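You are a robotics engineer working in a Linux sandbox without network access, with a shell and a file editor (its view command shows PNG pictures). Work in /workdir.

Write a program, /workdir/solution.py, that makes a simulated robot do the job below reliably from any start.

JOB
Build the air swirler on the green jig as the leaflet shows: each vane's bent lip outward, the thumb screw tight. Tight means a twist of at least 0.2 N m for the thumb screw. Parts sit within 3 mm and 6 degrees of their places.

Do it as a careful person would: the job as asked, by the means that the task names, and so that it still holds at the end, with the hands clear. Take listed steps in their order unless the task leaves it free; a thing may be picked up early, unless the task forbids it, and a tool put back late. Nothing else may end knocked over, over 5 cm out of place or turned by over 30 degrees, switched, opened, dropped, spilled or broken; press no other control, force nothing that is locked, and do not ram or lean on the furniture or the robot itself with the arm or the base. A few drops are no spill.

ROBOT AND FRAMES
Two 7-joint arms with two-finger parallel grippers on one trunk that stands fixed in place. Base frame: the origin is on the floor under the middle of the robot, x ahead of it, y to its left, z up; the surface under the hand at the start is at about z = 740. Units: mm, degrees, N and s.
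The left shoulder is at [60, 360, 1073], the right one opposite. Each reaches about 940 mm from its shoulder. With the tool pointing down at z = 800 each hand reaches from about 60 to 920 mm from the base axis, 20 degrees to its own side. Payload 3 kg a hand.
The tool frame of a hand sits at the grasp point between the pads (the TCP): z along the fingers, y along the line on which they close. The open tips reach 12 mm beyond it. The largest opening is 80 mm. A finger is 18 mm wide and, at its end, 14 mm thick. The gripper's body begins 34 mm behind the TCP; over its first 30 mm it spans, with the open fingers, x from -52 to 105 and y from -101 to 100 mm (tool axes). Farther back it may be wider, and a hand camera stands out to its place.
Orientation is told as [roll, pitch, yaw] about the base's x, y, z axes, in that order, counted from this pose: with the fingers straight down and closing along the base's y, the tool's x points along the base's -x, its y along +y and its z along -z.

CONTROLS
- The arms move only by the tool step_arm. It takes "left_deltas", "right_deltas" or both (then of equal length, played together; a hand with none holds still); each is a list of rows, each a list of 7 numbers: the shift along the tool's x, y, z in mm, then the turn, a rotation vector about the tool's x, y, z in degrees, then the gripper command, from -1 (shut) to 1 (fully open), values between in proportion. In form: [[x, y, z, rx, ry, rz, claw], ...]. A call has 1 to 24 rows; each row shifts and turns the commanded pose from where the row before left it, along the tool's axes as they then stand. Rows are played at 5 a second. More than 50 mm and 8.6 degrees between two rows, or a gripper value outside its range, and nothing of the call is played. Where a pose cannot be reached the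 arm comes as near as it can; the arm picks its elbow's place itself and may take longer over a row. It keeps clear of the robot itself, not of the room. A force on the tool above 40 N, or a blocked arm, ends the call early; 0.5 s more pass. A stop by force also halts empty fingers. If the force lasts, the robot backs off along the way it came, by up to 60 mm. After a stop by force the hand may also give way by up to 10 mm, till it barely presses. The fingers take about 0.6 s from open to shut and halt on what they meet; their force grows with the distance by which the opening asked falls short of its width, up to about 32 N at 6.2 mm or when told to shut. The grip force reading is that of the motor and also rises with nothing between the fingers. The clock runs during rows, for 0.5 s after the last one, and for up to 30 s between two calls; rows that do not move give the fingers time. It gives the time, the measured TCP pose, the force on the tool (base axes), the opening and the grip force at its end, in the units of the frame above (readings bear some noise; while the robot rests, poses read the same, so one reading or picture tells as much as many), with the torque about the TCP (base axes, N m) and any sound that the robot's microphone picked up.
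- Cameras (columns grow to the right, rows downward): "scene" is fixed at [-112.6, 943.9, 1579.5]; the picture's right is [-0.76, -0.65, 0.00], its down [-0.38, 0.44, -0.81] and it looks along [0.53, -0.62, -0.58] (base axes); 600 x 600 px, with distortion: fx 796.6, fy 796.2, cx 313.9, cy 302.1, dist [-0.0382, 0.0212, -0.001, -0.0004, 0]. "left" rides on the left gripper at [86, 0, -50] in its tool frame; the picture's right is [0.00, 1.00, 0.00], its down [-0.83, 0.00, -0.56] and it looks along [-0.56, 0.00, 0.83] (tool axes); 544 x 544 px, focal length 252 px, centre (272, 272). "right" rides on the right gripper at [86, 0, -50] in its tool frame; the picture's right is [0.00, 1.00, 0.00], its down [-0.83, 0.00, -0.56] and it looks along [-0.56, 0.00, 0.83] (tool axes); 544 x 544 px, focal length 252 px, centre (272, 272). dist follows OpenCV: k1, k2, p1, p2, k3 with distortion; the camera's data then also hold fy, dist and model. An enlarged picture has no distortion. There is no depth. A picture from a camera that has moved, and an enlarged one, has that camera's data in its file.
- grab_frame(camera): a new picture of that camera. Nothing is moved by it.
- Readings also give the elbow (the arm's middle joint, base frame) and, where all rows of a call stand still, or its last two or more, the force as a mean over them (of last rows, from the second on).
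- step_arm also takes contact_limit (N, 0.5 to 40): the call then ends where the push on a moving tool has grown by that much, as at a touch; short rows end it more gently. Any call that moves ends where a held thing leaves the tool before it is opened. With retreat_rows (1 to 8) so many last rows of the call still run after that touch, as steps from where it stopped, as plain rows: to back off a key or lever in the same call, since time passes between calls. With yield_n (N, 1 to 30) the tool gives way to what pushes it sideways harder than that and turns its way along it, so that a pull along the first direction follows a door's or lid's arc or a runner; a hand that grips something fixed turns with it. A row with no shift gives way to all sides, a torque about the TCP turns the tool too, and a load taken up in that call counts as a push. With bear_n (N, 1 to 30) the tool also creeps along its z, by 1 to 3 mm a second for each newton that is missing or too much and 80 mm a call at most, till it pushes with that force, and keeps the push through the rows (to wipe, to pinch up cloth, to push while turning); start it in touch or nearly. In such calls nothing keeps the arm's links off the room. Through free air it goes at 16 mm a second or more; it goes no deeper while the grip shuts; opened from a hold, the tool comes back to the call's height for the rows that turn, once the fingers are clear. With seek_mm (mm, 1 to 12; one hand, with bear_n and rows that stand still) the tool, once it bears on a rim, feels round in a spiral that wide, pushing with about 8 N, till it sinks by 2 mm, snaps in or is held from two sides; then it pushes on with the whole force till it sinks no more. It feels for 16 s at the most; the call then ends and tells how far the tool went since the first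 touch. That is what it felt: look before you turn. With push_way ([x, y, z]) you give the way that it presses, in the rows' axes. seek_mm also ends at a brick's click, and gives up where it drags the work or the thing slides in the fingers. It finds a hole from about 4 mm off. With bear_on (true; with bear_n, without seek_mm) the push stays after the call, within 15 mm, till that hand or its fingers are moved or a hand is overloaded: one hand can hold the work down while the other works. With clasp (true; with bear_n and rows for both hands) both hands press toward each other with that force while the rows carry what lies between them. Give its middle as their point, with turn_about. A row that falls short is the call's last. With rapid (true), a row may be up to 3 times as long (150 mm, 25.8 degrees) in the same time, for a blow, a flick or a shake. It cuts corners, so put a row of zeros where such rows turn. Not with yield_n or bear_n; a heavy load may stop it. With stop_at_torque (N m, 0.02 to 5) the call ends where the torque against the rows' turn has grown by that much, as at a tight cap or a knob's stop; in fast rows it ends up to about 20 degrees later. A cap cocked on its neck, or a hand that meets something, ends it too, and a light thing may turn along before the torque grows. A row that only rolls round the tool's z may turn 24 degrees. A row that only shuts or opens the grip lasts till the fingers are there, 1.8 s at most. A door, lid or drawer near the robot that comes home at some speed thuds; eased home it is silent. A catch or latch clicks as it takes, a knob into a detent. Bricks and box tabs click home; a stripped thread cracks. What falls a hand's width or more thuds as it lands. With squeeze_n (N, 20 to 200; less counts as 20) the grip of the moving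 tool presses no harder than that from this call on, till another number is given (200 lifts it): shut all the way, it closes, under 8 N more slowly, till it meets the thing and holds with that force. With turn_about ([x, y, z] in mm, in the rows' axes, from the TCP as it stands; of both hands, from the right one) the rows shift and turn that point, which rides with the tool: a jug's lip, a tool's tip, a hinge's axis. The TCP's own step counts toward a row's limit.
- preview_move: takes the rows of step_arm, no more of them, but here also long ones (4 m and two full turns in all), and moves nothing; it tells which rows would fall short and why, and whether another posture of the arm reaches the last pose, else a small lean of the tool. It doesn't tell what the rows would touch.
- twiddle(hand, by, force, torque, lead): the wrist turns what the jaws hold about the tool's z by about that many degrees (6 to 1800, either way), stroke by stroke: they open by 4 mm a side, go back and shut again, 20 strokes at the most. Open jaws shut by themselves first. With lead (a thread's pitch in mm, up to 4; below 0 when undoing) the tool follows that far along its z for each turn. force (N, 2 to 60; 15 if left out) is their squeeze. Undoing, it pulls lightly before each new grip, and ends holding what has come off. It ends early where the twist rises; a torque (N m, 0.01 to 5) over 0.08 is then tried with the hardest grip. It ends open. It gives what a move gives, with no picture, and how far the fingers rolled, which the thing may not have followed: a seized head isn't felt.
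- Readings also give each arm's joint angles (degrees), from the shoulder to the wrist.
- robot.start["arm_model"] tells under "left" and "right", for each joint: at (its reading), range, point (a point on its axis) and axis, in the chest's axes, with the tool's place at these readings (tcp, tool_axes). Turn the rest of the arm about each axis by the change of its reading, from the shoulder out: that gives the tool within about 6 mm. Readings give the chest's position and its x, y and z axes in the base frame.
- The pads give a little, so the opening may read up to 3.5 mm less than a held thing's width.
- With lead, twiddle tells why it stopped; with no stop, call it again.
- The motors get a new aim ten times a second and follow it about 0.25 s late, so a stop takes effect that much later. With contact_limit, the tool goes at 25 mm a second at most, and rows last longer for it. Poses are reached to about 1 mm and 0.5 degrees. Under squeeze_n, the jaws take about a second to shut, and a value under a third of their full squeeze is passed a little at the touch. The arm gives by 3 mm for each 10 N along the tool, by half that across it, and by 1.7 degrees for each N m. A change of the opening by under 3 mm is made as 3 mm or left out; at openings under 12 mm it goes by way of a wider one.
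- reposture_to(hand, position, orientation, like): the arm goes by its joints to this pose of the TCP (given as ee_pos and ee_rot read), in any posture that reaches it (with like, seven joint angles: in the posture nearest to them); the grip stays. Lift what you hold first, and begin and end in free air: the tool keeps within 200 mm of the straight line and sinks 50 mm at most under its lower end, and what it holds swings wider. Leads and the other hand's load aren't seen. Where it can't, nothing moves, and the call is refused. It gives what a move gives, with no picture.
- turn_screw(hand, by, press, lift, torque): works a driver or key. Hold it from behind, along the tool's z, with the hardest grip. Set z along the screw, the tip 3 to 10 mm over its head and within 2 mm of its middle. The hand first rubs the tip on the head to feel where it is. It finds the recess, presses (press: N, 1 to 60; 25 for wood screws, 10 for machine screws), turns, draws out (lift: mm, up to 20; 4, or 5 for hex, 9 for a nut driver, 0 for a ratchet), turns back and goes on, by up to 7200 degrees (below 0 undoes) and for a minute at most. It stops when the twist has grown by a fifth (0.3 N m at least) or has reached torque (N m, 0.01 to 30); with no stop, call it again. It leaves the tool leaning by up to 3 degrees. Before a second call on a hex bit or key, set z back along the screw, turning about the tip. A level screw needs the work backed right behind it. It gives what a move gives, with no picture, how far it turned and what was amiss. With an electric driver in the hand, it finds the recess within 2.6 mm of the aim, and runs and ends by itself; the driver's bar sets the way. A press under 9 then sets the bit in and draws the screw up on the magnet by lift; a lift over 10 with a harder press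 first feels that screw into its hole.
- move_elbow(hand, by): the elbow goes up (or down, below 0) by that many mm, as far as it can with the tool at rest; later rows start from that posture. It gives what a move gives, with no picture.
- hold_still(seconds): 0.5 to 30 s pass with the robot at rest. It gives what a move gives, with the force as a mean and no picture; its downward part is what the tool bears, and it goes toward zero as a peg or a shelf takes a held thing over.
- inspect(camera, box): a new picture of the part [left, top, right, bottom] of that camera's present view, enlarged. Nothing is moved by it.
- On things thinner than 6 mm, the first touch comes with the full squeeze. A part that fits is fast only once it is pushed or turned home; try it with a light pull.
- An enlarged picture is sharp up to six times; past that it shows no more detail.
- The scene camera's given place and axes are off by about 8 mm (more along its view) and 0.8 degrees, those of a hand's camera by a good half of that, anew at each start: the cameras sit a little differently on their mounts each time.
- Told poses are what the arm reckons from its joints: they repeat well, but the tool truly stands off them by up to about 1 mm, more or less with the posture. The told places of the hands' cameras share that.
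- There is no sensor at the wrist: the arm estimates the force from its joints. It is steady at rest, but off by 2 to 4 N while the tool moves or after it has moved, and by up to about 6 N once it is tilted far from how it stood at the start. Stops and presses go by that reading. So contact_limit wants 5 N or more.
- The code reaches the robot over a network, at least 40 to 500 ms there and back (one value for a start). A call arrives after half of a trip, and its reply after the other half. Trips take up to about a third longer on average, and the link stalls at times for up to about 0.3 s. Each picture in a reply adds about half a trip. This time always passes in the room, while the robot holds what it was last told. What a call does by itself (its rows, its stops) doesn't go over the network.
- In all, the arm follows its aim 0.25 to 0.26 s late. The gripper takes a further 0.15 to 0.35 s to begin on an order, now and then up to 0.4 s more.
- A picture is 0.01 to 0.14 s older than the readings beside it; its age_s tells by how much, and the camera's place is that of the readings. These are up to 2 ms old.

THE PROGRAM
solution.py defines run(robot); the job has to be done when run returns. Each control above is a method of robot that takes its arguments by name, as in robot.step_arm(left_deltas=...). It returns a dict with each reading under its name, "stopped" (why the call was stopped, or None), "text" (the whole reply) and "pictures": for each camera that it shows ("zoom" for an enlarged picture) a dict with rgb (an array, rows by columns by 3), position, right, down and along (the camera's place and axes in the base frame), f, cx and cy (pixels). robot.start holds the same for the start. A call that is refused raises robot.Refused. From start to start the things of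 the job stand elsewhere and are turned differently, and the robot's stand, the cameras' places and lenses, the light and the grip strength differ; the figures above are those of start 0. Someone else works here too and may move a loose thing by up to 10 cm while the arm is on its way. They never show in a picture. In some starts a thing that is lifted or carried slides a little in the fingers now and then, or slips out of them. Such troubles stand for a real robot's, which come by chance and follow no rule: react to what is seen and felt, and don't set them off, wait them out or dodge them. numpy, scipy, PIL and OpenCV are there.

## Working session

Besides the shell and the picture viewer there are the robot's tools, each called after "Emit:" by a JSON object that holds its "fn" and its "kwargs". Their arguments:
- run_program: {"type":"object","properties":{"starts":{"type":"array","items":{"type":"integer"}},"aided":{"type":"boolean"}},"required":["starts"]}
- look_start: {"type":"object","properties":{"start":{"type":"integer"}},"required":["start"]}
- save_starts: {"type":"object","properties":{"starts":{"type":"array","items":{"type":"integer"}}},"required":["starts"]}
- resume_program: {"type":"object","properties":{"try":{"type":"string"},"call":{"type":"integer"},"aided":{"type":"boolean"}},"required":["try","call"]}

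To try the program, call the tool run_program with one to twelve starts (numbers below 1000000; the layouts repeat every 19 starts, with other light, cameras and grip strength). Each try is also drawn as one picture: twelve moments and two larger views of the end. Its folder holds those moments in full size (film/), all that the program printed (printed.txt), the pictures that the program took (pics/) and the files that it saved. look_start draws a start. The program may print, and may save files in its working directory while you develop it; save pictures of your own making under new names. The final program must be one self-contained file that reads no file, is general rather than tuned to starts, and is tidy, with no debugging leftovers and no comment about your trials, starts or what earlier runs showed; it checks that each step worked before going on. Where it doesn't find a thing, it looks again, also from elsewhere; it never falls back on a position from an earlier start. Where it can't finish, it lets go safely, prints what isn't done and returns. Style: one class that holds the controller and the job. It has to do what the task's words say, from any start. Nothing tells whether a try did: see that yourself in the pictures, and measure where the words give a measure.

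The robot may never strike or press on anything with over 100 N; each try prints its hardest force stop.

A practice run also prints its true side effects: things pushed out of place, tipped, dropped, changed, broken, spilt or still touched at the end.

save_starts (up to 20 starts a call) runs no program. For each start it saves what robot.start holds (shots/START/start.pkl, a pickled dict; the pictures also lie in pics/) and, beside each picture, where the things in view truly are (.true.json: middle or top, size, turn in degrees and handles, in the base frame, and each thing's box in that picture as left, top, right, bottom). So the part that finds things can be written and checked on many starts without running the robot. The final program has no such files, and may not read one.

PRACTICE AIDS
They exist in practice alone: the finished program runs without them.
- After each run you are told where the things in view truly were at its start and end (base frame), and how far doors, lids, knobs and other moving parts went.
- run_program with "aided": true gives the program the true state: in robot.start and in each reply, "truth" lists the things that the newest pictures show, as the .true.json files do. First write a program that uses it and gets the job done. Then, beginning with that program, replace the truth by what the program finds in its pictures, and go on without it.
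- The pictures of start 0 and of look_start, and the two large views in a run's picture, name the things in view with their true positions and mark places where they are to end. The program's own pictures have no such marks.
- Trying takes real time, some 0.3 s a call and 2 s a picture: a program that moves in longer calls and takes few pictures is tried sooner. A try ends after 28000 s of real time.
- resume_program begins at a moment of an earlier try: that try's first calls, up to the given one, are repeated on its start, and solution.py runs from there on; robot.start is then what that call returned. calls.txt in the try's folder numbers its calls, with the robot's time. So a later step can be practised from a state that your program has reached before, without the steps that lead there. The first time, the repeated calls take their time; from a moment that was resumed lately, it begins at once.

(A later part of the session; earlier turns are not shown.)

```bash
cd /workdir && cat src/40_handling.py src/50_job.py dev/harness.py dev/build.sh
```

```text
    # ---------------------------------------------------------------- getting about

    def hand_points(self, hand):
        """Points on the hand and on what it holds, in the tool frame."""
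        return np.vstack([gripper(round(self.opening(hand))).points]
                         + [placed(self.place[name][1], self.models[name].points) for name in self.on(hand)])

    def route(self, hand, goal):
        """Way points to a goal: up, over everything in the way, and down."""
        start, points, things = self.aim[hand], self.hand_points(hand), self.things(*self.on(hand))
        lowest = max(start[2, 3], goal[2, 3])
        for heights in [(start[2, 3], goal[2, 3])] + [(z, z) for z in np.arange(lowest, max(lowest, HIGH) + 50, 20)]:
            ends = []
            for end, z in zip((start, goal), heights):
                end = shift(z=z - end[2, 3]) @ end
                inward = unit((self.arm[hand].points[0] - end[:3, 3]) * [1, 1, 0])
                ends.append(shift(*inward * np.clip(3 - self.posture(hand, end)[1], 0, 40)) @ end)
            poses = ends[:1] + self.path(hand, *ends, 14, 7)
            if (all(self.clear(placed(pose, points), things, 9) for pose in poses)
                    and all(self.posture(hand, pose)[1] > 0.5 for pose in poses[1::3])):
                return [*ends, goal]
        raise RuntimeError(f"no free way for the {hand} hand")

    def travel(self, hand, goal):
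        """Takes a hand to a pose through free air, with the other hand out of its way."""
        other = HANDS[hand == "left"]
        if goal is not PARKED[hand] and norm((self.aim[other] - PARKED[other])[:3, 3]) > 30:
            self.travel(other, PARKED[other])
        for _ in range(3):
            arrived = self.move(hand, *self.route(hand, goal))
            self.check_load(hand)
            if arrived or norm((self.tool(hand) - goal)[:3, 3]) < 3 and norm(rotation_vector(inv(goal) @ self.tool(hand))) < 2:
                return
        raise RuntimeError(f"the {hand} hand did not get where it should")

    def check_load(self, hand):
        for name in self.on(hand):
            if self.opening(hand) < self.grip.width * 0.5:
                self.put(name, None, self.pose(name))
                raise RuntimeError(f"the {name} slipped out of the fingers")

    # ---------------------------------------------------------------- planning

    def workable(self, hand, pose, grip, things, rise):
        """Whether the open hand can come to a pose and leave it, and lift its load that high from there."""
        if not all(self.reaches(hand, end) for end in (pose, shift(z=rise) @ pose, pose @ STANDOFF)):
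            return False
        points = gripper(grip.opening).points
        return all(self.clear(placed(pose @ shift(z=-back), points), things, 1.2) for back in (0, 8, 16, 28, 45, 75))

    def plan(self, name, holds, seats):
        """The easiest (hand, grip, seat) by which a thing can be taken from where it is to one of the seats."""
        pose, options = self.pose(name), []
        for hand, grip in itertools.product(HANDS, holds):
            cost = 0.5 * grip.tilt + self.strain(hand, pose @ grip.pose)
            if cost < math.inf:
                options += [(cost + self.strain(hand, seat @ grip.pose), hand, grip, seat) for seat in seats]
        here, there, can_take = self.things(), self.things(name), {}
        for cost, hand, grip, seat in sorted(options, key=lambda option: option[0]):
            if cost < math.inf:
                if (hand, id(grip)) not in can_take:
                    can_take[hand, id(grip)] = self.workable(hand, pose @ grip.pose, grip, here, 30)
                if can_take[hand, id(grip)] and self.workable(hand, seat @ grip.pose, grip, there, 35):
                    return hand, grip, seat
        return None

    # ---------------------------------------------------------------- taking and seating

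    def ease(self, hand, goal, stride, limit):
        """Moves straight to a goal and stops at a touch."""
        return self.move(hand, goal, stride=stride, contact_limit=limit)

    def offset(self, hand, goal, point):
        """How far a point of the tool frame is from where it would be with the tool at the goal."""
        return placed(self.tool(hand), point) - placed(goal, point)

    def line_up(self, hand, stages, point, tolerance):
        """Goes through the stages, making up for the joints' friction; gives that correction, or None at a touch."""
        trim = np.zeros(3)
        for count, stage in enumerate(stages + stages[-1:] * 3, 1):
            if not self.ease(hand, shift(*trim) @ stage, 5 if count > 1 else 20, 12):
                return None
            miss = self.offset(hand, stage, point)
            if count >= len(stages) and norm(miss[:2]) < tolerance:
                break
            trim = np.clip(trim - np.where(np.abs(miss) > 0.2, 0.8 * miss, 0), [-3, -3, -1], [3, 3, 1])
        return shift(*trim)

    def look_before_taking(self, hand, name):
        """Where the thing is seen from the hand's present pose, or None."""
        if name not in VANES:
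            return self.sighting(self.close_up(hand, name), name)
        base, slot = self.place[name]
        view = self.close_up(hand, base, name)
        seen = self.sighting(view, base)
        if seen is None:
            return None
        pose, quality = self.fit(view, name, seen @ slot, [0.5, 0.5, 0.3, 0.7, 0.5, 0.7])
        return pose if quality > 0.45 else None

    def take(self, hand, name, grip):
        """Grips a thing and lifts it; False if it wasn't where it had been, so that the plan must be made anew."""
        expected = self.pose(name)
        self.travel_open(hand, expected @ grip.pose @ STANDOFF, grip.opening)
        seen = self.look_before_taking(hand, name)
        if seen is None:
            self.find_again(self.place[name][0] if name in VANES else name)
            return False
        goal = seen @ grip.pose
        if not self.workable(hand, goal, grip, self.things(), 30):
            return False
        trim = self.line_up(hand, [goal @ shift(z=-back) for back in (34, 26)], [0, 0, 0], 0.6)
        if trim is None or not self.ease(hand, trim @ goal, 5, 10):
            self.move(hand, goal @ STANDOFF, stride=20)
            return False
        self.set_opening(hand, 0, rest=2)
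        if not grip.width - 4.5 < self.opening(hand) < grip.width + 1.5 or self.opening(hand) < 1.5:
            self.let_go(hand, grip.opening)
            return False
        self.grip = grip
        self.put(name, hand, self.centred(hand, seen, grip))
        self.move(hand, shift(z=12) @ self.aim[hand], stride=4, rest=0)
        self.check_load(hand)
        return True

    def centred(self, hand, seen, grip):
        """A thing's pose once the pads have drawn it to their middle."""
        tool = self.tool(hand)
        along = (inv(tool) @ seen @ grip.pose)[:3, 3]
        return tool @ shift(along[0], 0, along[2]) @ inv(grip.pose)

    def travel_open(self, hand, goal, opening):
        if abs(self.opening(hand) - opening) > 1.5:
            self.set_opening(hand, opening, rest=0)
        self.travel(hand, goal)

    def let_go(self, hand, opening):
        for name in self.on(hand):
            self.put(name, None, self.pose(name))
        self.set_opening(hand, opening, rest=2)
        self.move(hand, self.aim[hand] @ shift(z=-20), stride=7, rest=0)
        self.move(hand, self.aim[hand] @ shift(z=20) @ STANDOFF, stride=28)

    def see_load(self, view, name):
        """Measures how the thing sits in the fingers."""
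        spread = [2, 0.4, 2, 1, 3, 1] if name in VANES else [2, 2, 2, 2, 2, 2]
        if name == "flame cone":
            spread[5] = 0.01
        if name == "thumb screw":
            spread[3] = 0.01
        start = self.pose(name)
        pose, quality = self.fit(view, name, start, spread)
        if quality < 0.8:
            other, better = self.fit(view, name, start, spread, 9, 20, 1.5, view.tool @ turn(x=90))
            if better > quality + 0.05:
                pose, quality = other, better
        if quality > 0.5:
            self.put(name, view.hand, pose)
        return quality > 0.5

    def seat(self, hand, name, base, relative, entry):
        """Lowers the held thing into its seat on a base, guided by pictures and by touch, and lets it go."""
        foot = [37.6 if name == "thumb screw" and base else 0, 0, 0]
        for attempt in range(6):
            hover = shift(z=entry + 14) @ self.pose(base) @ relative @ inv(self.place[name][1])
            if attempt == 0:
                self.travel(hand, hover)
            else:
                self.move(hand, hover, stride=10)
                self.check_load(hand)
            view = self.close_up(hand, name, *[base] * (base is not None), margin=3)
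            self.see_load(view, name)
            seen = self.sighting(view, base, 3, 1.5) if base else None
            goal = (self.pose(base) if seen is None else seen) @ relative @ inv(self.place[name][1])
            if norm((shift(z=entry + 14) @ goal - hover)[:3, 3]) > 4 and attempt < 3:
                continue
            if self.lower(hand, goal, entry, placed(self.place[name][1], foot), 7.0 if name == "thumb screw" else 2.8):
                self.place[name] = base, relative
                self.let_go(hand, self.grip.opening)
                return
            self.move(hand, shift(z=entry + 6 - self.offset(hand, goal, [0, 0, 0])[2]) @ self.aim[hand], stride=5, rest=0)
        raise RuntimeError(f"the {name} would not go into its seat")

    def lower(self, hand, goal, entry, foot, play):
        """Goes down to the goal, keeping a point of the tool frame on its line; True if it got there."""
        trim = self.line_up(hand, [shift(z=entry + height) @ goal for height in (7, 4.5, 2.2)], foot, 0.45)
        if trim is not None:
            self.ease(hand, trim @ shift(z=-1.2) @ goal, 1.5, 12)
        self.check_load(hand)
        return self.offset(hand, goal, foot)[2] < play

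    def seated(self, hand, name):
        """Checks in a picture that a thing sits where it was put."""
        base, relative = self.place[name]
        view = self.close_up(hand, name, base)
        seen = self.sighting(view, base, 2, 1)
        expected = (self.pose(base) if seen is None else seen) @ relative
        spread = [1.5, 1.5, 1.5, 1.5, 1.5, 1.5]
        if name == "flame cone":
            spread[5] = 0.01
        if name == "thumb screw":
            spread[3] = 0.01
        pose, quality = self.fit(view, name, expected, spread)
        error = inv(expected) @ pose
        return quality > 0.45 and norm(error[:3, 3]) < 2.2 and norm(rotation_vector(error)) < 4

    # ---------------------------------------------------------------- the job

    def install(self, name):
        base, seats, entry = SEATS[name]
        for _ in range(6):
            if name in self.on(base):
                return
            plan = self.plan(name, GRIPS[name], [self.pose(base) @ seat for seat in seats])
            if plan is None and name == "thumb screw":
                self.lay_screw_anew()
                continue
            if plan is None:
                raise RuntimeError(f"no hand can bring the {name} to its seat")
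            hand, grip, seat = plan
            relative = inv(self.pose(base)) @ seat
            if self.take(hand, name, grip):
                self.seat(hand, name, base, relative, entry)
                self.seated(hand, name)
        raise RuntimeError(f"the {name} could not be taken")

    def lay_screw_anew(self):
        """Lays the screw on a free spot, pointing a way that lets a leaning hand take it and stand it up."""
        name = "thumb screw"
        base, seats, _ = SEATS[name]
        here, others = self.pose(name), self.things(name)
        stands = [(hand, grip) for hand in HANDS for grip in GRIPS[name]
                  if any(self.workable(hand, self.pose(base) @ seat @ grip.pose, grip, others, 35) for seat in seats)]
        free = ndimage.binary_erosion(self.ever["bare"], iterations=25)
        spots = sorted(CELLS[::20, ::20][free[::20, ::20]], key=lambda spot: norm(spot - [560, here[1, 3] / 2, TABLE]))
        for spot, yaw in itertools.product(spots, (0, 30, -30, 60, -60, 90, -90)):
            lying = shift(*spot[:2], TABLE + 13.7) @ turn(z=yaw)
            if (self.clear(placed(shift(z=14) @ lying, ring(60, -13, 24)), others, 12)
                    and any(self.strain(hand, lying @ grip.pose) < 10
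                            and self.workable(hand, lying @ grip.pose, grip, others, 30) for hand, grip in stands)):
                plan = self.plan(name, GRIPS["lying screw"], [lying])
                if plan:
                    hand, grip, _ = plan
                    if self.take(hand, name, grip):
                        self.seat(hand, name, None, lying, 0)
                    return
        raise RuntimeError("no hand can take the thumb screw")

    def next_vane_move(self):
        """The first move of the shortest relay that fills the hardest free slot: vane, hand, grip, base, slot."""
        slots = [(base, slot) for base, all_slots in (("comb", COMB_SLOTS), ("back plate", PLATE_SLOTS))
                 for slot in all_slots]
        holder = [next((name for name in self.on(base) if np.allclose(self.place[name][1], slot)), None) for base, slot in slots]
        costs = np.full((len(slots), 2, len(GRIPS["vane"])), math.inf)
        for (i, (base, slot)), (h, hand), (g, grip) in itertools.product(*map(enumerate, (slots, HANDS, GRIPS["vane"]))):
            if base == "comb" or holder[i] is None:
                costs[i, h, g] = 0.25 * grip.tilt + self.strain(hand, self.pose(base) @ slot @ grip.pose)
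        checked = set()
        while True:
            hops = costs[:, None] + costs[None] + 60
            hop = hops.reshape(12, 12, -1).min(-1)
            hop[:, [name is not None for name in holder]] = math.inf
            total, before = shortest_path(np.where(np.isfinite(hop), hop, 0), return_predecessors=True)
            sources = [i for i in range(6) if holder[i]]
            targets = [i for i in range(6, 12) if holder[i] is None]
            target = max(targets, key=lambda i: total[sources, i].min())
            source = min(sources, key=lambda i: total[i, target])
            if total[source, target] == math.inf:
                raise RuntimeError("no hand can bring a vane to its slot")
            chain = [target]
            while chain[0] != source:
                chain.insert(0, before[source, chain[0]])
            uses = [(i, *np.unravel_index(hops[a, b].argmin(), costs.shape[1:]))
                    for a, b in zip(chain, chain[1:]) for i in (a, b)]
            fresh = set(uses) - checked
            if not fresh:
                _, h, g = uses[0]
                return holder[source], HANDS[h], GRIPS["vane"][g], *slots[chain[1]]
            for i, h, g in fresh:
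                (base, slot), grip = slots[i], GRIPS["vane"][g]
                if not self.workable(HANDS[h], self.pose(base) @ slot @ grip.pose, grip, self.things(), 30):
                    costs[i, h, g] = math.inf
            checked |= fresh

    def install_vanes(self):
        for _ in range(30):
            if not self.on("comb"):
                return
            name, hand, grip, base, slot = self.next_vane_move()
            if self.take(hand, name, grip):
                self.seat(hand, name, base, slot, TAB)
                self.seated(hand, name)
        raise RuntimeError("the vanes could not all be set")

    def tighten(self):
        """Turns the screw down from above till it resists with well over the twist that counts as tight."""
        name = "thumb screw"
        head = shift(*self.pose(name)[:3, 3])
        options = sorted(itertools.product(HANDS, GRIPS["standing screw"]),
                         key=lambda option: self.strain(option[0], head @ option[1].pose))
        hand, grip = next((option for option in options
                           if self.workable(option[0], head @ option[1].pose, option[1], self.things(), 0)), (None, None))
        if hand is None:
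            raise RuntimeError("no hand can turn the thumb screw")
        self.travel_open(hand, head @ grip.pose @ STANDOFF, grip.opening)
        view = self.close_up(hand, name, "flame cone")
        self.sighting(view, "flame cone", 2, 0)
        pose, quality = self.fit(view, name, self.pose(name), [4, 2, 2, 0.01, 3, 3], 9, 0, 1.5, view.tool @ turn(x=90))
        goal = shift(*pose[:3, 3]) @ grip.pose
        trim = self.line_up(hand, [goal @ shift(z=-back) for back in (24, 16)], [0, 0, 0], 0.5)
        self.ease(hand, trim @ goal, 5, 10)
        for _ in range(4):
            reply = self.call("twiddle", hand=hand, by=1800, force=15, torque=0.35, lead=1.25)
            self.aim[hand] = self.tool(hand)
            log(reply["text"], self.tool(hand)[:3, 3])
            if "rose" in reply["text"] or reply["stopped"]:
                break
        self.let_go(hand, grip.opening)
        self.close_up(hand, name, "flame cone")

    def prepare(self):
        for hand in HANDS:
            self.move(hand, shift(z=max(0.0, HIGH - self.aim[hand][2, 3])) @ self.aim[hand], rest=0)
            self.travel(hand, PARKED[hand])
        for hand in HANDS:
            self.calibrate(hand)
        self.survey()

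    def build(self):
        if not self.place:
            self.prepare()
        self.install("back plate")
        self.install_vanes()
        for name in ("shroud plate", "flame cone", "thumb screw"):
            self.install(name)
        self.tighten()
        for hand in HANDS:
            self.travel(hand, PARKED[hand])


import pickle, time, traceback
np.set_printoptions(suppress=True, linewidth=200)
LOG = open('log.txt', 'w'); N = [0]; CALLS = [0]; JOB = [None]; TAG = ['']
def X6(P): return ' '.join('%.1f' % a for a in np.r_[P[:3, 3], rotation_vector(P)])
def log(*a): print('%5.0f c%d' % (JOB[0].reading.get('time_s', 0), CALLS[0]), *a, file=LOG, flush=True)
def brief(a):
    if isinstance(a, np.ndarray) and a.shape == (4, 4): return '<%.0f %.0f %.0f h%.0f l%.0f>' % (*a[:3, 3], heading(a), lean(a))
    if isinstance(a, np.ndarray): return str(a.round(1)) if a.size < 8 else '[..]'
    if isinstance(a, SimpleNamespace): return 'grip' + brief(a.pose) if hasattr(a, 'tilt') else 'view'
    if isinstance(a, (tuple, list)): return '(' + ' '.join(map(brief, a)) + ')' if len(a) < 7 else '[%d]' % len(a)
    return str(a)
def dump(j):
    d = {k: v for k, v in vars(j).items() if k not in ('robot', 'reading', 'models')}
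    d['bins'] = {k: m for k, m in j.models.items() if k.startswith('bin')}; d['ever'] = {k: np.packbits(v) for k, v in j.ever.items()}
    d['lens'] = {h: {**j.lens[h], 'rgb': np.zeros((544, 1))} for h in HANDS}; d['N'] = N[0]
    d['start'] = {k: v for k, v in j.robot.start.items() if k not in ('pictures', 'truth')}
    pickle.dump(d, open('s%d.pkl' % CALLS[0], 'wb'))
def restore(robot, path):
    d = pickle.load(open(path, 'rb')); robot.start['pictures'] = d['lens']
    for k, v in d.pop('start').items(): robot.start.setdefault(k, v)
    j = SwirlerJob(robot); j.models.update(d.pop('bins')); N[0] = d.pop('N'); CALLS[0] = int(path.split('/s')[-1][:-4])
    d['ever'] = {k: np.unpackbits(v)[:CELLS[..., 0].size].reshape(CELLS.shape[:2]).astype(bool) for k, v in d['ever'].items()}
    vars(j).update(d); return j
def wrap(name):
    f = getattr(SwirlerJob, name)
    def g(self, *a, **k):
        if name in ('plan', 'next_vane_move', 'tighten', 'recover'): dump(self)
        log('>', name, *map(brief, a)); t = time.process_time()
        try: r = f(self, *a, **k)
        except Exception as e: log('!', name, repr(e)); raise
        log('<', name, brief(r), 'cpu %.1f' % (time.process_time() - t)); return r
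    setattr(SwirlerJob, name, g)
for _n in 'calibrate survey find_again take seat lower seated plan next_vane_move lay_screw_anew tighten recover'.split():
    if hasattr(SwirlerJob, _n): wrap(_n)
_call = SwirlerJob.call
def call(self, control, **k):
    r = _call(self, control, **k); CALLS[0] += 1
    if r.get('stopped') or 'out of reach' in r['text'] or control not in ('step_arm', 'inspect', 'grab_frame'):
        log('  call', control, r.get('stopped'), '|', ' '.join(l for l in r['text'].split('\n') if not l.startswith(('left_', 'right_', 'chest', 'time_s')))[:300])
    if 'contact_limit' in k and len(next(v for n, v in k.items() if 'deltas' in n)) > 6:
        h = 'left' if 'left_deltas' in k else 'right'; log('  eased', brief(self.tool(h)[:3, 3]), 'F', self.force(h), 'open', self.opening(h))
    return r
SwirlerJob.call = call
_offset = SwirlerJob.offset
def offset(self, *a):
    r = _offset(self, *a); log('  offset', r.round(2)); return r
SwirlerJob.offset = offset
_view = SwirlerJob.as_view
def as_view(self, *a):
    v = _view(self, *a); N[0] += 1; v.n = N[0]; v.drawn = v.rgb.copy()
    d = {k: x for k, x in vars(v).items() if k not in ('cache', 'drawn')}
    pickle.dump((d, dict(place=self.place, models={k: m for k, m in self.models.items() if k.startswith('bin')}, read={k: x for k, x in self.reading.items() if k != 'pictures'})), open('v%03d.pkl' % v.n, 'wb'))
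    cv2.imwrite('v%03d.jpg' % v.n, v.drawn[..., ::-1]); return v
SwirlerJob.as_view = as_view
_fit = SwirlerJob.fit
def fit(self, view, name, start, *a, **k):
    pose, q = _fit(self, view, name, start, *a, **k)
    log('  fit v%d' % view.n, name, 'q%.2f' % q, 'd', X6(inv(start) @ pose), brief(pose))
    E = seen_edges(view, self.models[name], pose, self.things(name) + [(gripper(round(view.opening)), view.tool)])
    for p in project(view, E[:, :3]): cv2.circle(view.drawn, tuple(np.round(p * 16).astype(int).tolist()), 12, (0, 255, 0) if q > .6 else (255, 0, 255), -1, cv2.LINE_AA, 4)
    cv2.putText(view.drawn, str(view.n), (2, 540), 0, .6, (255, 255, 0), 2); cv2.imwrite('v%03d.jpg' % view.n, view.drawn[..., ::-1])
    return pose, q
SwirlerJob.fit = fit
_mount = find_mount
def find_mount(views):
    m, q = _mount(views); log('  mount q%.2f' % q, X6(inv(MOUNT) @ m)); return m, q
def run(robot):
    job = JOB[0] = restore(robot, RESUME) if RESUME else SwirlerJob(robot)
    try:
        job.build(); log('END'); print('END', job.reading['time_s'])
    except Exception as e:
        log(traceback.format_exc()); print('FAILED', repr(e))
cd /workdir; cat src/[0-8]*.py dev/harness.py > solution.py; if [ -n "$1" ]; then echo "RESUME = '/workdir/runs/$1.pkl'" >> solution.py; else echo "RESUME = None" >> solution.py; fi; python3 -c "compile(open('solution.py').read(),'s','exec')"
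```

```bash
cd /workdir && cat src/15_vision.py src/17_survey.py dev/core.py dev/util.py dev/tile.py dev/exp.py
```

```text
# ------------------------------------------------------------------------------------------------ fitting shapes to pictures

def project(view, points):
    local = placed(inv(view.camera), points)
    return local[..., :2] / np.maximum(local[..., 2:], 5.0) * view.f + view.centre


def sampled(image, pixels):
    return cv2.remap(image, pixels.astype("f4"), None, cv2.INTER_LINEAR).reshape(*pixels.shape[:2], -1)


def seen_edges(view, model, pose, around=()):
    """The edge samples of a shape that neither it nor the (shape, pose) pairs around it hide, in the base frame."""
    eye = view.camera[:3, 3]
    own_eye = placed(inv(pose), eye)
    edges = model.marks if model.outline is None else np.vstack([model.marks, outline_edges(model, own_eye)])
    lifted = edges[:, :3] + 0.6 * unit(own_eye - edges[:, :3])
    edges = carried(pose, edges[~crosses(model.solids, lifted, own_eye, -0.05)])
    pixels = project(view, edges[:, :3])
    edges = edges[np.all((pixels > 3) & (pixels < len(view.rgb) - 4), axis=1)]
    edges = edges[norm(np.cross(edges[:, 3:6], unit(edges[:, :3] - eye)), axis=1) > 0.25]
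    for other, where in around:
        edges = edges[~crosses(other.solids, placed(inv(where), edges[:, :3]), placed(inv(where), eye), 0.6)]
    return edges


def pictured(view, edges):
    """Each edge sample's pixel, the way across the edge there, and whether it gets brighter (1) that way."""
    pixels = project(view, edges[:, :3])
    across = unit(project(view, edges[:, :3] + 0.2 * edges[:, 3:6]) - pixels) @ np.array([[0, 1], [-1, 0]])
    brighter = project(view, edges[:, :3] + 0.2 * unit(edges[:, 6:])) - pixels
    return pixels, across, np.sign(np.sum(brighter * across, axis=1).round(6))


def contrast(view, tint, blur, pixels, across, side):
    """The height of the step in the picture at pixels (tries by samples), counted the way that it should go."""
    blur = 1.25 ** round(math.log(max(blur, 1.25), 1.25))
    if (tint, blur) not in view.cache:
        image = view.rgb.astype("f4")
        if tint == "warm":
            image = 70 * np.log((image[..., 1] + 8) / (image[..., 2] + 8))
        image = cv2.GaussianBlur(image, (0, 0), blur) * np.float32(math.hypot(blur, 1.2) * 2.5 / 8)
        view.cache[tint, blur] = cv2.Sobel(image, -1, 1, 0), cv2.Sobel(image, -1, 0, 1)
    steps = sum(sampled(slope, pixels) * across[:, [axis]] for axis, slope in enumerate(view.cache[tint, blur]))
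    return np.where(side == 0, np.sqrt(np.mean(steps ** 2, -1)), side * steps.mean(-1))


def pixel_size(view, points):
    return np.median(placed(inv(view.camera), points)[:, 2]) / view.f


def agreement(view, model, edges, moves, step):
    """How well edge samples lie on edges of the picture after each of the moves, from -1 to 1."""
    _, across, side = pictured(view, edges)
    blur = 0.4 * step / pixel_size(view, edges[:, :3])
    steps = contrast(view, model.tint, blur, project(view, edges[:, :3] + moves[:, None]), across, side)
    return np.mean(steps / (np.abs(steps) + 15), axis=1)


def sweep(view, model, pose, plane, span, swing, step, around=()):
    """The best of the poses that are shifted along the plane's x and y and turned about its z."""
    grid = step * np.arange(-math.ceil(span / step), math.ceil(span / step) + 1)
    moves = corners(grid, grid, [0]) @ plane[:3, :3].T
    turns = math.ceil(math.radians(swing) * model.radius / step)
    best, best_score = pose, -1.0
    for angle in np.linspace(-swing, swing, 2 * turns + 1) if turns else [0]:
        turned = plane @ turn(z=angle) @ inv(plane) @ pose
        edges = seen_edges(view, model, turned, around)
        if len(edges) >= 12:
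            scores = agreement(view, model, edges, moves, step)
            if scores.max() > best_score:
                best, best_score = shift(*moves[scores.argmax()]) @ turned, scores.max()
    return best


def match_edges(view, model, edges, reach):
    """For each sample: whether the picture has an edge within reach, and the normal of the plane that holds it."""
    pixels, across, side = pictured(view, edges)
    reach = max(reach / pixel_size(view, edges[:, :3]), 2.5)
    offsets = np.linspace(-1.2 * reach, 1.2 * reach, 33)
    steps = contrast(view, model.tint, reach / 7, pixels + offsets[:, None, None] * across, across, side)
    peak = (steps[1:-1] >= steps[:-2]) & (steps[1:-1] >= steps[2:]) & (steps[1:-1] > 6)
    weighed = np.sqrt(np.abs(steps[1:-1])) * np.exp(-0.5 * (offsets[1:-1, None] / reach) ** 2)
    best = np.where(peak, weighed, 0).argmax(0)
    before, top, after = [steps[best + i, np.arange(len(edges))] for i in range(3)]
    fraction = np.clip(0.5 * (before - after) / np.minimum(before - 2 * top + after, -1e-6), -1, 1)
    found = pixels + (offsets[best + 1] + fraction * (offsets[1] - offsets[0]))[:, None] * across
    depth = -np.sum(across * (found - view.centre), axis=1) / view.f
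    return peak.any(0), unit(np.column_stack([across, depth])) @ view.camera[:3, :3].T


def refine(sights, pose, spread, reaches=(2, 1.4, 1, 0.7, 0.5, 0.4), around=()):
    """Fits a pose to (view, shape) pairs, letting it go by about spread along and about its own axes.

    Gives the pose and the share of the edge samples that then lie on edges of the pictures.
    """
    start, change, weight = pose, np.zeros(6), 1 / np.square(np.asarray(spread, float))
    hits = np.zeros(0, bool)
    for reach in reaches:
        matrix, pull, hits = np.diag(weight), -weight * change, np.zeros(0, bool)
        for view, model in sights:
            edges = seen_edges(view, model, pose, around)
            if len(edges) < 12:
                continue
            found, normals = match_edges(view, model, edges, reach)
            misses = np.sum(normals * (edges[:, :3] - view.camera[:3, 3]), axis=1)
            normals = normals @ pose[:3, :3]
            slopes = np.hstack([normals, np.radians(np.cross(placed(inv(pose), edges[:, :3]), normals))])
            pixel = pixel_size(view, edges[:, :3])
            trust = found / (1 + (misses / max(reach / 2, pixel)) ** 2) ** 2 / max(0.3, reach / 3, pixel) ** 2
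            matrix = matrix + slopes.T @ (slopes * trust[:, None])
            pull = pull - slopes.T @ (trust * misses)
            hits = np.r_[hits, found & (np.abs(misses) < max(0.3, pixel))]
        change = change + np.linalg.solve(matrix, pull)
        pose = start @ shift(*change[:3]) @ turn(*change[3:])
    return pose, hits.sum() / max(len(hits), 30)


def find_mount(views):
    """Where a hand's camera sits in the tool frame, from its pictures of the fingers; and how well that fits."""
    sights = [(SimpleNamespace(**{**vars(view), "camera": np.eye(4)}), finger_marks(view.opening)) for view in views]
    across = np.arange(-10, 10.1, 1.0)
    moves = corners(across, across, np.arange(-26, 26.1, 2.0))
    scores = sum(agreement(view, model, model.marks, moves, 1.0) for view, model in sights)
    pose, quality = refine(sights, shift(*moves[scores.argmax()]), [4, 4, 8, 0.4, 0.4, 0.4],
                           (1.2, 1, 0.8, 0.6, 0.4, 0.3, 0.3))
    return MOUNT @ inv(pose), quality


# ------------------------------------------------------------------------------------------------ searching the table

CELL = 2.0
CELLS = corners(np.arange(260, 1120, CELL), np.arange(-660, 800, CELL), [TABLE + 6]).reshape(430, -1, 3)


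def colour_map(view):
    """What each cell of the table looks like in a wide picture, told by its colour against the table's."""
    pixels = project(view, CELLS)
    size = len(view.rgb)
    seen = np.all((pixels > 1) & (pixels < [size - 2, 0.62 * size]), axis=-1)
    red, green, blue = np.log(sampled(cv2.GaussianBlur(view.rgb.astype("f4"), (0, 0), 0.8), pixels) + 8).transpose(2, 0, 1)
    redness, warmth = red - green, green - blue
    table = seen & (redness > 0.16) & (warmth < 0.45)
    if table.sum() > 500:
        redness, warmth = redness - np.median(redness[table]), warmth - np.median(warmth[table])
    kinds = {"blue": warmth < -0.5, "green": (redness < -0.6) & (warmth > -0.1),
             "orange": (redness > 0.15) & (warmth > 0.22), "yellow": (redness < 0.3) & (warmth > 0.45),
             "grey": (redness < -0.15) & (redness > -0.6) & (np.abs(warmth) < 0.4)}
    kinds["bare"] = (np.abs(redness) < 0.15) & (np.abs(warmth) < 0.2)
    return {"seen": seen, **{kind: mask & seen for kind, mask in kinds.items()}}


def share_in(mask, region):
    """For each cell, the share of a region about it that the mask fills."""
    return cv2.filter2D(mask.astype("f4"), -1, region / region.sum(), borderType=cv2.BORDER_CONSTANT)


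def blots(mask, ground, length, width=None, yaws=(0,), least=0.5):
    """Poses where a disc or an oblong of that size fills the mask with ground about it, the best first."""
    half = math.ceil((length * 0.75 + 24) / CELL)
    offsets = CELL * corners(*[np.arange(-half, half + 1)] * 2, [0])
    scores = []
    for yaw in yaws:
        local = placed(turn(z=-yaw), offsets).reshape(2 * half + 1, -1, 3)[..., :2]
        out = (np.abs(local) - [length / 2, width / 2]).max(-1) if width else norm(local, axis=-1) - length / 2
        scores.append(share_in(mask, out < -1) * share_in(ground, (out > 6) & (out < 22)))
    best, which = np.max(scores, axis=0), np.argmax(scores, axis=0)
    found = []
    while best.max() > least and len(found) < 3:
        cell = np.unravel_index(best.argmax(), best.shape)
        found.append(shift(*CELLS[cell][:2], TABLE) @ turn(z=yaws[which[cell]]))
        best[norm(CELLS - CELLS[cell], axis=-1) < max(40, 0.6 * length)] = 0
    return found


def patches(mask, least_area):
    """The cells of each connected part of a mask that is at least that large."""
    labels, count = ndimage.label(ndimage.binary_opening(mask, iterations=3))
    sizes = np.bincount(labels.ravel()) * CELL ** 2
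    return [CELLS[labels == k] for k in range(1, count + 1) if sizes[k] >= least_area]


def leaflet_guesses(mask):
    """The pose where a long straight edge has bare table before it and the pale sheet behind it."""
    offsets = CELL * corners(np.arange(-60, 61), np.arange(-110, 111), [0])
    yaws, scores = np.arange(-28, 29, 2), []
    for yaw in yaws:
        x, y, _ = placed(turn(z=-yaw), offsets).reshape(121, -1, 3).transpose(2, 0, 1)
        strip = (np.abs(x) < 14) & (np.abs(y) < 210)
        scores.append(share_in(mask["grey"], strip & (x > 0)) * share_in(mask["bare"], strip & (x < 0)))
    best = np.max(scores, axis=0)
    cell = np.unravel_index(best.argmax(), best.shape)
    pose = shift(*CELLS[cell][:2], TABLE) @ turn(z=yaws[np.argmax(scores, axis=0)[cell]])
    return [pose] if best.max() > 0.6 else []


def guesses(name, mask):
    """Rough poses at which a thing may stand, from a colour map."""
    ground = mask["bare"] | mask["green"]
    if name == "leaflet":
        return leaflet_guesses(mask)
    if name == "jig":
        return blots(mask["green"], mask["bare"], 141, 151, np.arange(-90, 90, 10))
    if name == "comb":
        return blots(mask["grey"], ground, 217, 60, np.arange(0, 180, 7.5))
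    if name == "block":
        return blots(mask["grey"], ground, 58)
    if name == "flame cone":
        return blots(mask["orange"], ground, 48, least=0.3)
    if name == "thumb screw":
        return [pose @ shift(z=13.7) for pose in blots(mask["yellow"], ground, 30, least=0.22)]
    return blots(mask["grey"], ground, 131, least=0.62)
from util import *
for _f in ('05_shapes','10_models','12_grips','15_vision','17_survey'): exec(open(f'/workdir/src/{_f}.py').read())
def P6(x): return shift(*x[:3])@turn(*x[3:6])
def X6(P): return np.r_[P[:3,3],rotation_vector(P)].round(2)
def overlay(v,E,scale=1,col=(0,255,0),im=None):
    if im is None: im=cv2.resize(v.rgb,None,fx=scale,fy=scale,interpolation=cv2.INTER_CUBIC)
    for p in proj(v,E[:,:3]): cv2.circle(im,tuple(np.round(((p+.5)*scale-.5)*16).astype(int).tolist()),14,col,-1,cv2.LINE_AA,4)
    return im
np.set_printoptions(suppress=True,linewidth=200)
import pickle, sys, json, glob, re
sys.path.insert(0,'/workdir')
exec(open('/workdir/src/00_head.py').read())
def load(path):
    d,r=pickle.load(open(path if path.endswith('.pkl') else path+'.pkl','rb')); v=SimpleNamespace(**d); v.read=r; v.name=path; v.cache={}; return v
def proj(v,X):
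    l=placed(inv(v.camera),X); return l[...,:2]/l[...,2:]*v.f+v.centre
def ortho(v,c,z,half,res):
    g=np.arange(-half,half,res)+res/2
    X=np.stack(np.broadcast_arrays(c[0]+g[None,:],c[1]-g[:,None],float(z)),-1)
    p=proj(v,X).astype('f4'); return cv2.remap(v.rgb,p[...,0],p[...,1],cv2.INTER_LINEAR),X
def truth(s):
    th={}
    for f in glob.glob(f'/workdir/shots/{s%19}/pics/*.true.json'):
        for t in json.load(open(f))['things']: th[t['name']]=t
    return th
def tile(ims,cols,out,size=None):
    if size: ims=[cv2.resize(i,(size,int(size*i.shape[0]/i.shape[1])),interpolation=cv2.INTER_AREA if size<i.shape[1] else cv2.INTER_CUBIC) for i in ims]
    h=max(i.shape[0] for i in ims); w=max(i.shape[1] for i in ims)
    o=np.zeros((h*((len(ims)+cols-1)//cols),w*cols,3),'u1')
    for k,i in enumerate(ims): o[h*(k//cols):h*(k//cols)+i.shape[0],w*(k%cols):w*(k%cols)+i.shape[1]]=i
    cv2.imwrite(out,o[...,::-1])
import sys
from PIL import Image, ImageDraw
out=sys.argv[1]; cols=int(sys.argv[2]); size=int(sys.argv[3]); fs=sys.argv[4:]
im=Image.new('RGB',(cols*size,size*((len(fs)+cols-1)//cols)))
for i,f in enumerate(fs):
    r=f.endswith(':r'); f=f[:-2] if r else f
    p=Image.open(f).convert('RGB')
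    if r: p=p.rotate(180)
    k=size/max(p.size); p=p.resize((int(p.size[0]*k),int(p.size[1]*k)),Image.LANCZOS)
    ImageDraw.Draw(p).text((3,3),f.split('/')[-1],fill='yellow')
    im.paste(p,(size*(i%cols),size*(i//cols)))
im.save(out)
def run(robot):
    robot.start["pictures"]=pickle.load(open("/workdir/shots/1/start.pkl","rb"))["pictures"]
    j = JOB[0] = SwirlerJob(robot); h='left'; j.claw[h]=-1
    def tr():
        r=j.call('grab_frame',camera=h); return [(t['centre'],t['tilt']) for t in r.get('truth',[]) if 'swirl vane' in t['name']][-1]
    P=j.tool(h); j.set_opening(h,24,rest=1)
    for dz in (0,-3,2,-1,-4,1,-2,3):
        for dy in (-0.7,0.7):
            j.move(h,shift(z=dz)@P@shift(y=dy),stride=3,rest=1)
            j.set_opening(h,0,rest=2); o=j.opening(h); f=j.force(h); z=j.tool(h)[2,3]
            j.set_opening(h,17,rest=1); t=tr(); log(dz,dy,round(z-P[2,3],1),o,f,t)
            if t[1]>2: j.set_opening(h,24,rest=1)
```

```bash
cd /workdir && ls runs/013_start11 | tr '\n' ' ' | cut -c1-1500; echo; tail -40 runs/013_start11/log.txt | cut -c1-220; echo ......; tail -32 runs/013_start13/log.txt | cut -c1-220
```

```text
calls.txt film film.png log.txt pics printed.txt s107.pkl s49.pkl s67.pkl s86.pkl solution.py v001.jpg v001.pkl v002.jpg v002.pkl v003.jpg v003.pkl v004.jpg v004.pkl v005.jpg v005.pkl v006.jpg v006.pkl v007.jpg v007.pkl v008.jpg v008.pkl v009.jpg v009.pkl v010.jpg v010.pkl v011.jpg v011.pkl v012.jpg v012.pkl v013.jpg v013.pkl v014.jpg v014.pkl v015.jpg v015.pkl v016.jpg v016.pkl v017.jpg v017.pkl v018.jpg v018.pkl v019.jpg v019.pkl v020.jpg v020.pkl v021.jpg v021.pkl v022.jpg v022.pkl v023.jpg v023.pkl v024.jpg v024.pkl v025.jpg v025.pkl v026.jpg v026.pkl v027.jpg v027.pkl v028.jpg v028.pkl v029.jpg v029.pkl v030.jpg v030.pkl v031.jpg v031.pkl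 v032.jpg v032.pkl v033.jpg v033.pkl v034.jpg v034.pkl v035.jpg v035.pkl v036.jpg v036.pkl v037.jpg v037.pkl v038.jpg v038.pkl v039.jpg v039.pkl v040.jpg v040.pkl 

  175 c106 < seat None cpu 0.2
  175 c106 > seated right vane 2
  175 c107   fit v39 back plate q1.00 d -0.1 -0.0 -0.2 -0.0 0.1 0.0 <649 21 752 h-30 l0>
  175 c107   fit v39 vane 2 q0.89 d -0.4 -0.1 0.4 -0.4 0.0 0.4 <621 -10 762 h-79 l0>
  175 c107 < seated True cpu 0.1
  175 c107 > next_vane_move
  175 c107 < next_vane_move (vane 6 right grip<0 0 28 h180 l0> back plate <31 -28 10 h10 l0>) cpu 0.0
  175 c107 > take right vane 6 grip<0 0 28 h180 l0>
  180 c109   fit v40 comb q1.00 d -0.6 0.3 -0.5 -0.2 0.1 0.0 <623 -233 739 h-97 l0>
  180 c109   fit v40 vane 6 q0.71 d -0.0 -0.0 -0.0 0.0 -0.1 -0.1 <612 -322 750 h-7 l0>
  183 c110   offset [-0.6   0.31  2.52]
  185 c111   offset [ 0.22 -0.2   1.12]
  187 c112   eased [ 612.7 -322.8  779.3] F [ 0.19  1.1  -1.77] open 21.4
  190 c114 < take True cpu 0.2
  190 c114 > seat right vane 6 back plate <31 -28 10 h10 l0> 7.4
  192 c115   call step_arm stopped in row 5 (right hand): the held thing left the tool; the commanded pose is now the measured one | right joints allow a turn about the tool's z of: [130.0, -270.0] stopped in row 5 (righ
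  192 c115 ! seat RuntimeError('the vane 6 slipped out of the fingers')
  192 c115 Traceback (most recent call last):
  File "solution.py", line 1269, in run
    job.build(); log('END'); print('END', job.reading['time_s'])
    ~~~~~~~~~^^
  File "solution.py", line 1192, in build
    self.install_vanes()
    ~~~~~~~~~~~~~~~~~~^^
  File "solution.py", line 1150, in install_vanes
    self.seat(hand, name, base, slot, TAB)
    ~~~~~~~~~^^^^^^^^^^^^^^^^^^^^^^^^^^^^^
  File "solution.py", line 1228, in g
    try: r = f(self, *a, **k)
             ~^^^^^^^^^^^^^^^
  File "solution.py", line 1026, in seat
    self.travel(hand, hover)
    ~~~~~~~~~~~^^^^^^^^^^^^^
  File "solution.py", line 890, in travel
    self.check_load(hand)
    ~~~~~~~~~~~~~~~^^^^^^
  File "solution.py", line 899, in check_load
    raise RuntimeError(f"the {name} slipped out of the fingers")
RuntimeError: the vane 6 slipped out of the fingers

......
  110 c69   fit v29 comb q0.94 d 0.3 -0.2 -0.3 0.1 0.0 -0.1 <675 -203 740 h-89 l0>
  110 c69   fit v29 vane 1 q0.83 d -0.1 -0.3 -0.0 -0.7 -0.0 -0.2 <674 -114 751 h0 l1>
  114 c70   offset [-0.03  0.68  0.25]
  115 c71   offset [-0.04  0.16 -0.15]
  118 c72   eased [ 674.4 -113.2  778.5] F [0.56 0.5  1.49] open 21.8
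  121 c74 < take True cpu 0.2
  121 c74 > seat left vane 1 back plate <39 13 10 h70 l0> 7.4
  123 c75   call step_arm stopped in row 5 (left hand): the held thing left the tool; the commanded pose is now the measured one | left joints allow a turn about the tool's z of: [90.0, -260.0] stopped in row 5 (left han
  123 c75 ! seat RuntimeError('the vane 1 slipped out of the fingers')
  123 c75 Traceback (most recent call last):
  File "solution.py", line 1269, in run
    job.build(); log('END'); print('END', job.reading['time_s'])
    ~~~~~~~~~^^
  File "solution.py", line 1192, in build
    self.install_vanes()
    ~~~~~~~~~~~~~~~~~~^^
  File "solution.py", line 1150, in install_vanes
    self.seat(hand, name, base, slot, TAB)
    ~~~~~~~~~^^^^^^^^^^^^^^^^^^^^^^^^^^^^^
  File "solution.py", line 1228, in g
    try: r = f(self, *a, **k)
             ~^^^^^^^^^^^^^^^
  File "solution.py", line 1026, in seat
    self.travel(hand, hover)
    ~~~~~~~~~~~^^^^^^^^^^^^^
  File "solution.py", line 890, in travel
    self.check_load(hand)
    ~~~~~~~~~~~~~~~^^^^^^
  File "solution.py", line 899, in check_load
    raise RuntimeError(f"the {name} slipped out of the fingers")
RuntimeError: the vane 1 slipped out of the fingers
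```

```bash
cd /workdir && cat runs/013_start11/printed.txt | cut -c1-600; tail -8 runs/013_start11/calls.txt | cut -c1-900; echo; tail -3 runs/013_start13/calls.txt | cut -c1-900; ls runs/013_start11/film
```

```text
FAILED RuntimeError('the vane 6 slipped out of the fingers')
108 180.0 s step_arm
109 180.2 s inspect
110 183.3 s step_arm
111 184.8 s step_arm
112 187.1 s step_arm
113 188.9 s step_arm
114 190.2 s step_arm
115 192.0 s step_arm

73 119.5 s step_arm
74 120.8 s step_arm
75 122.7 s step_arm
00_0s.png
01_12s.png
02_33s.png
03_45s.png
04_63s.png
05_76s.png
06_95s.png
07_109s.png
08_131s.png
09_151s.png
10_180s.png
11_192s.png
```

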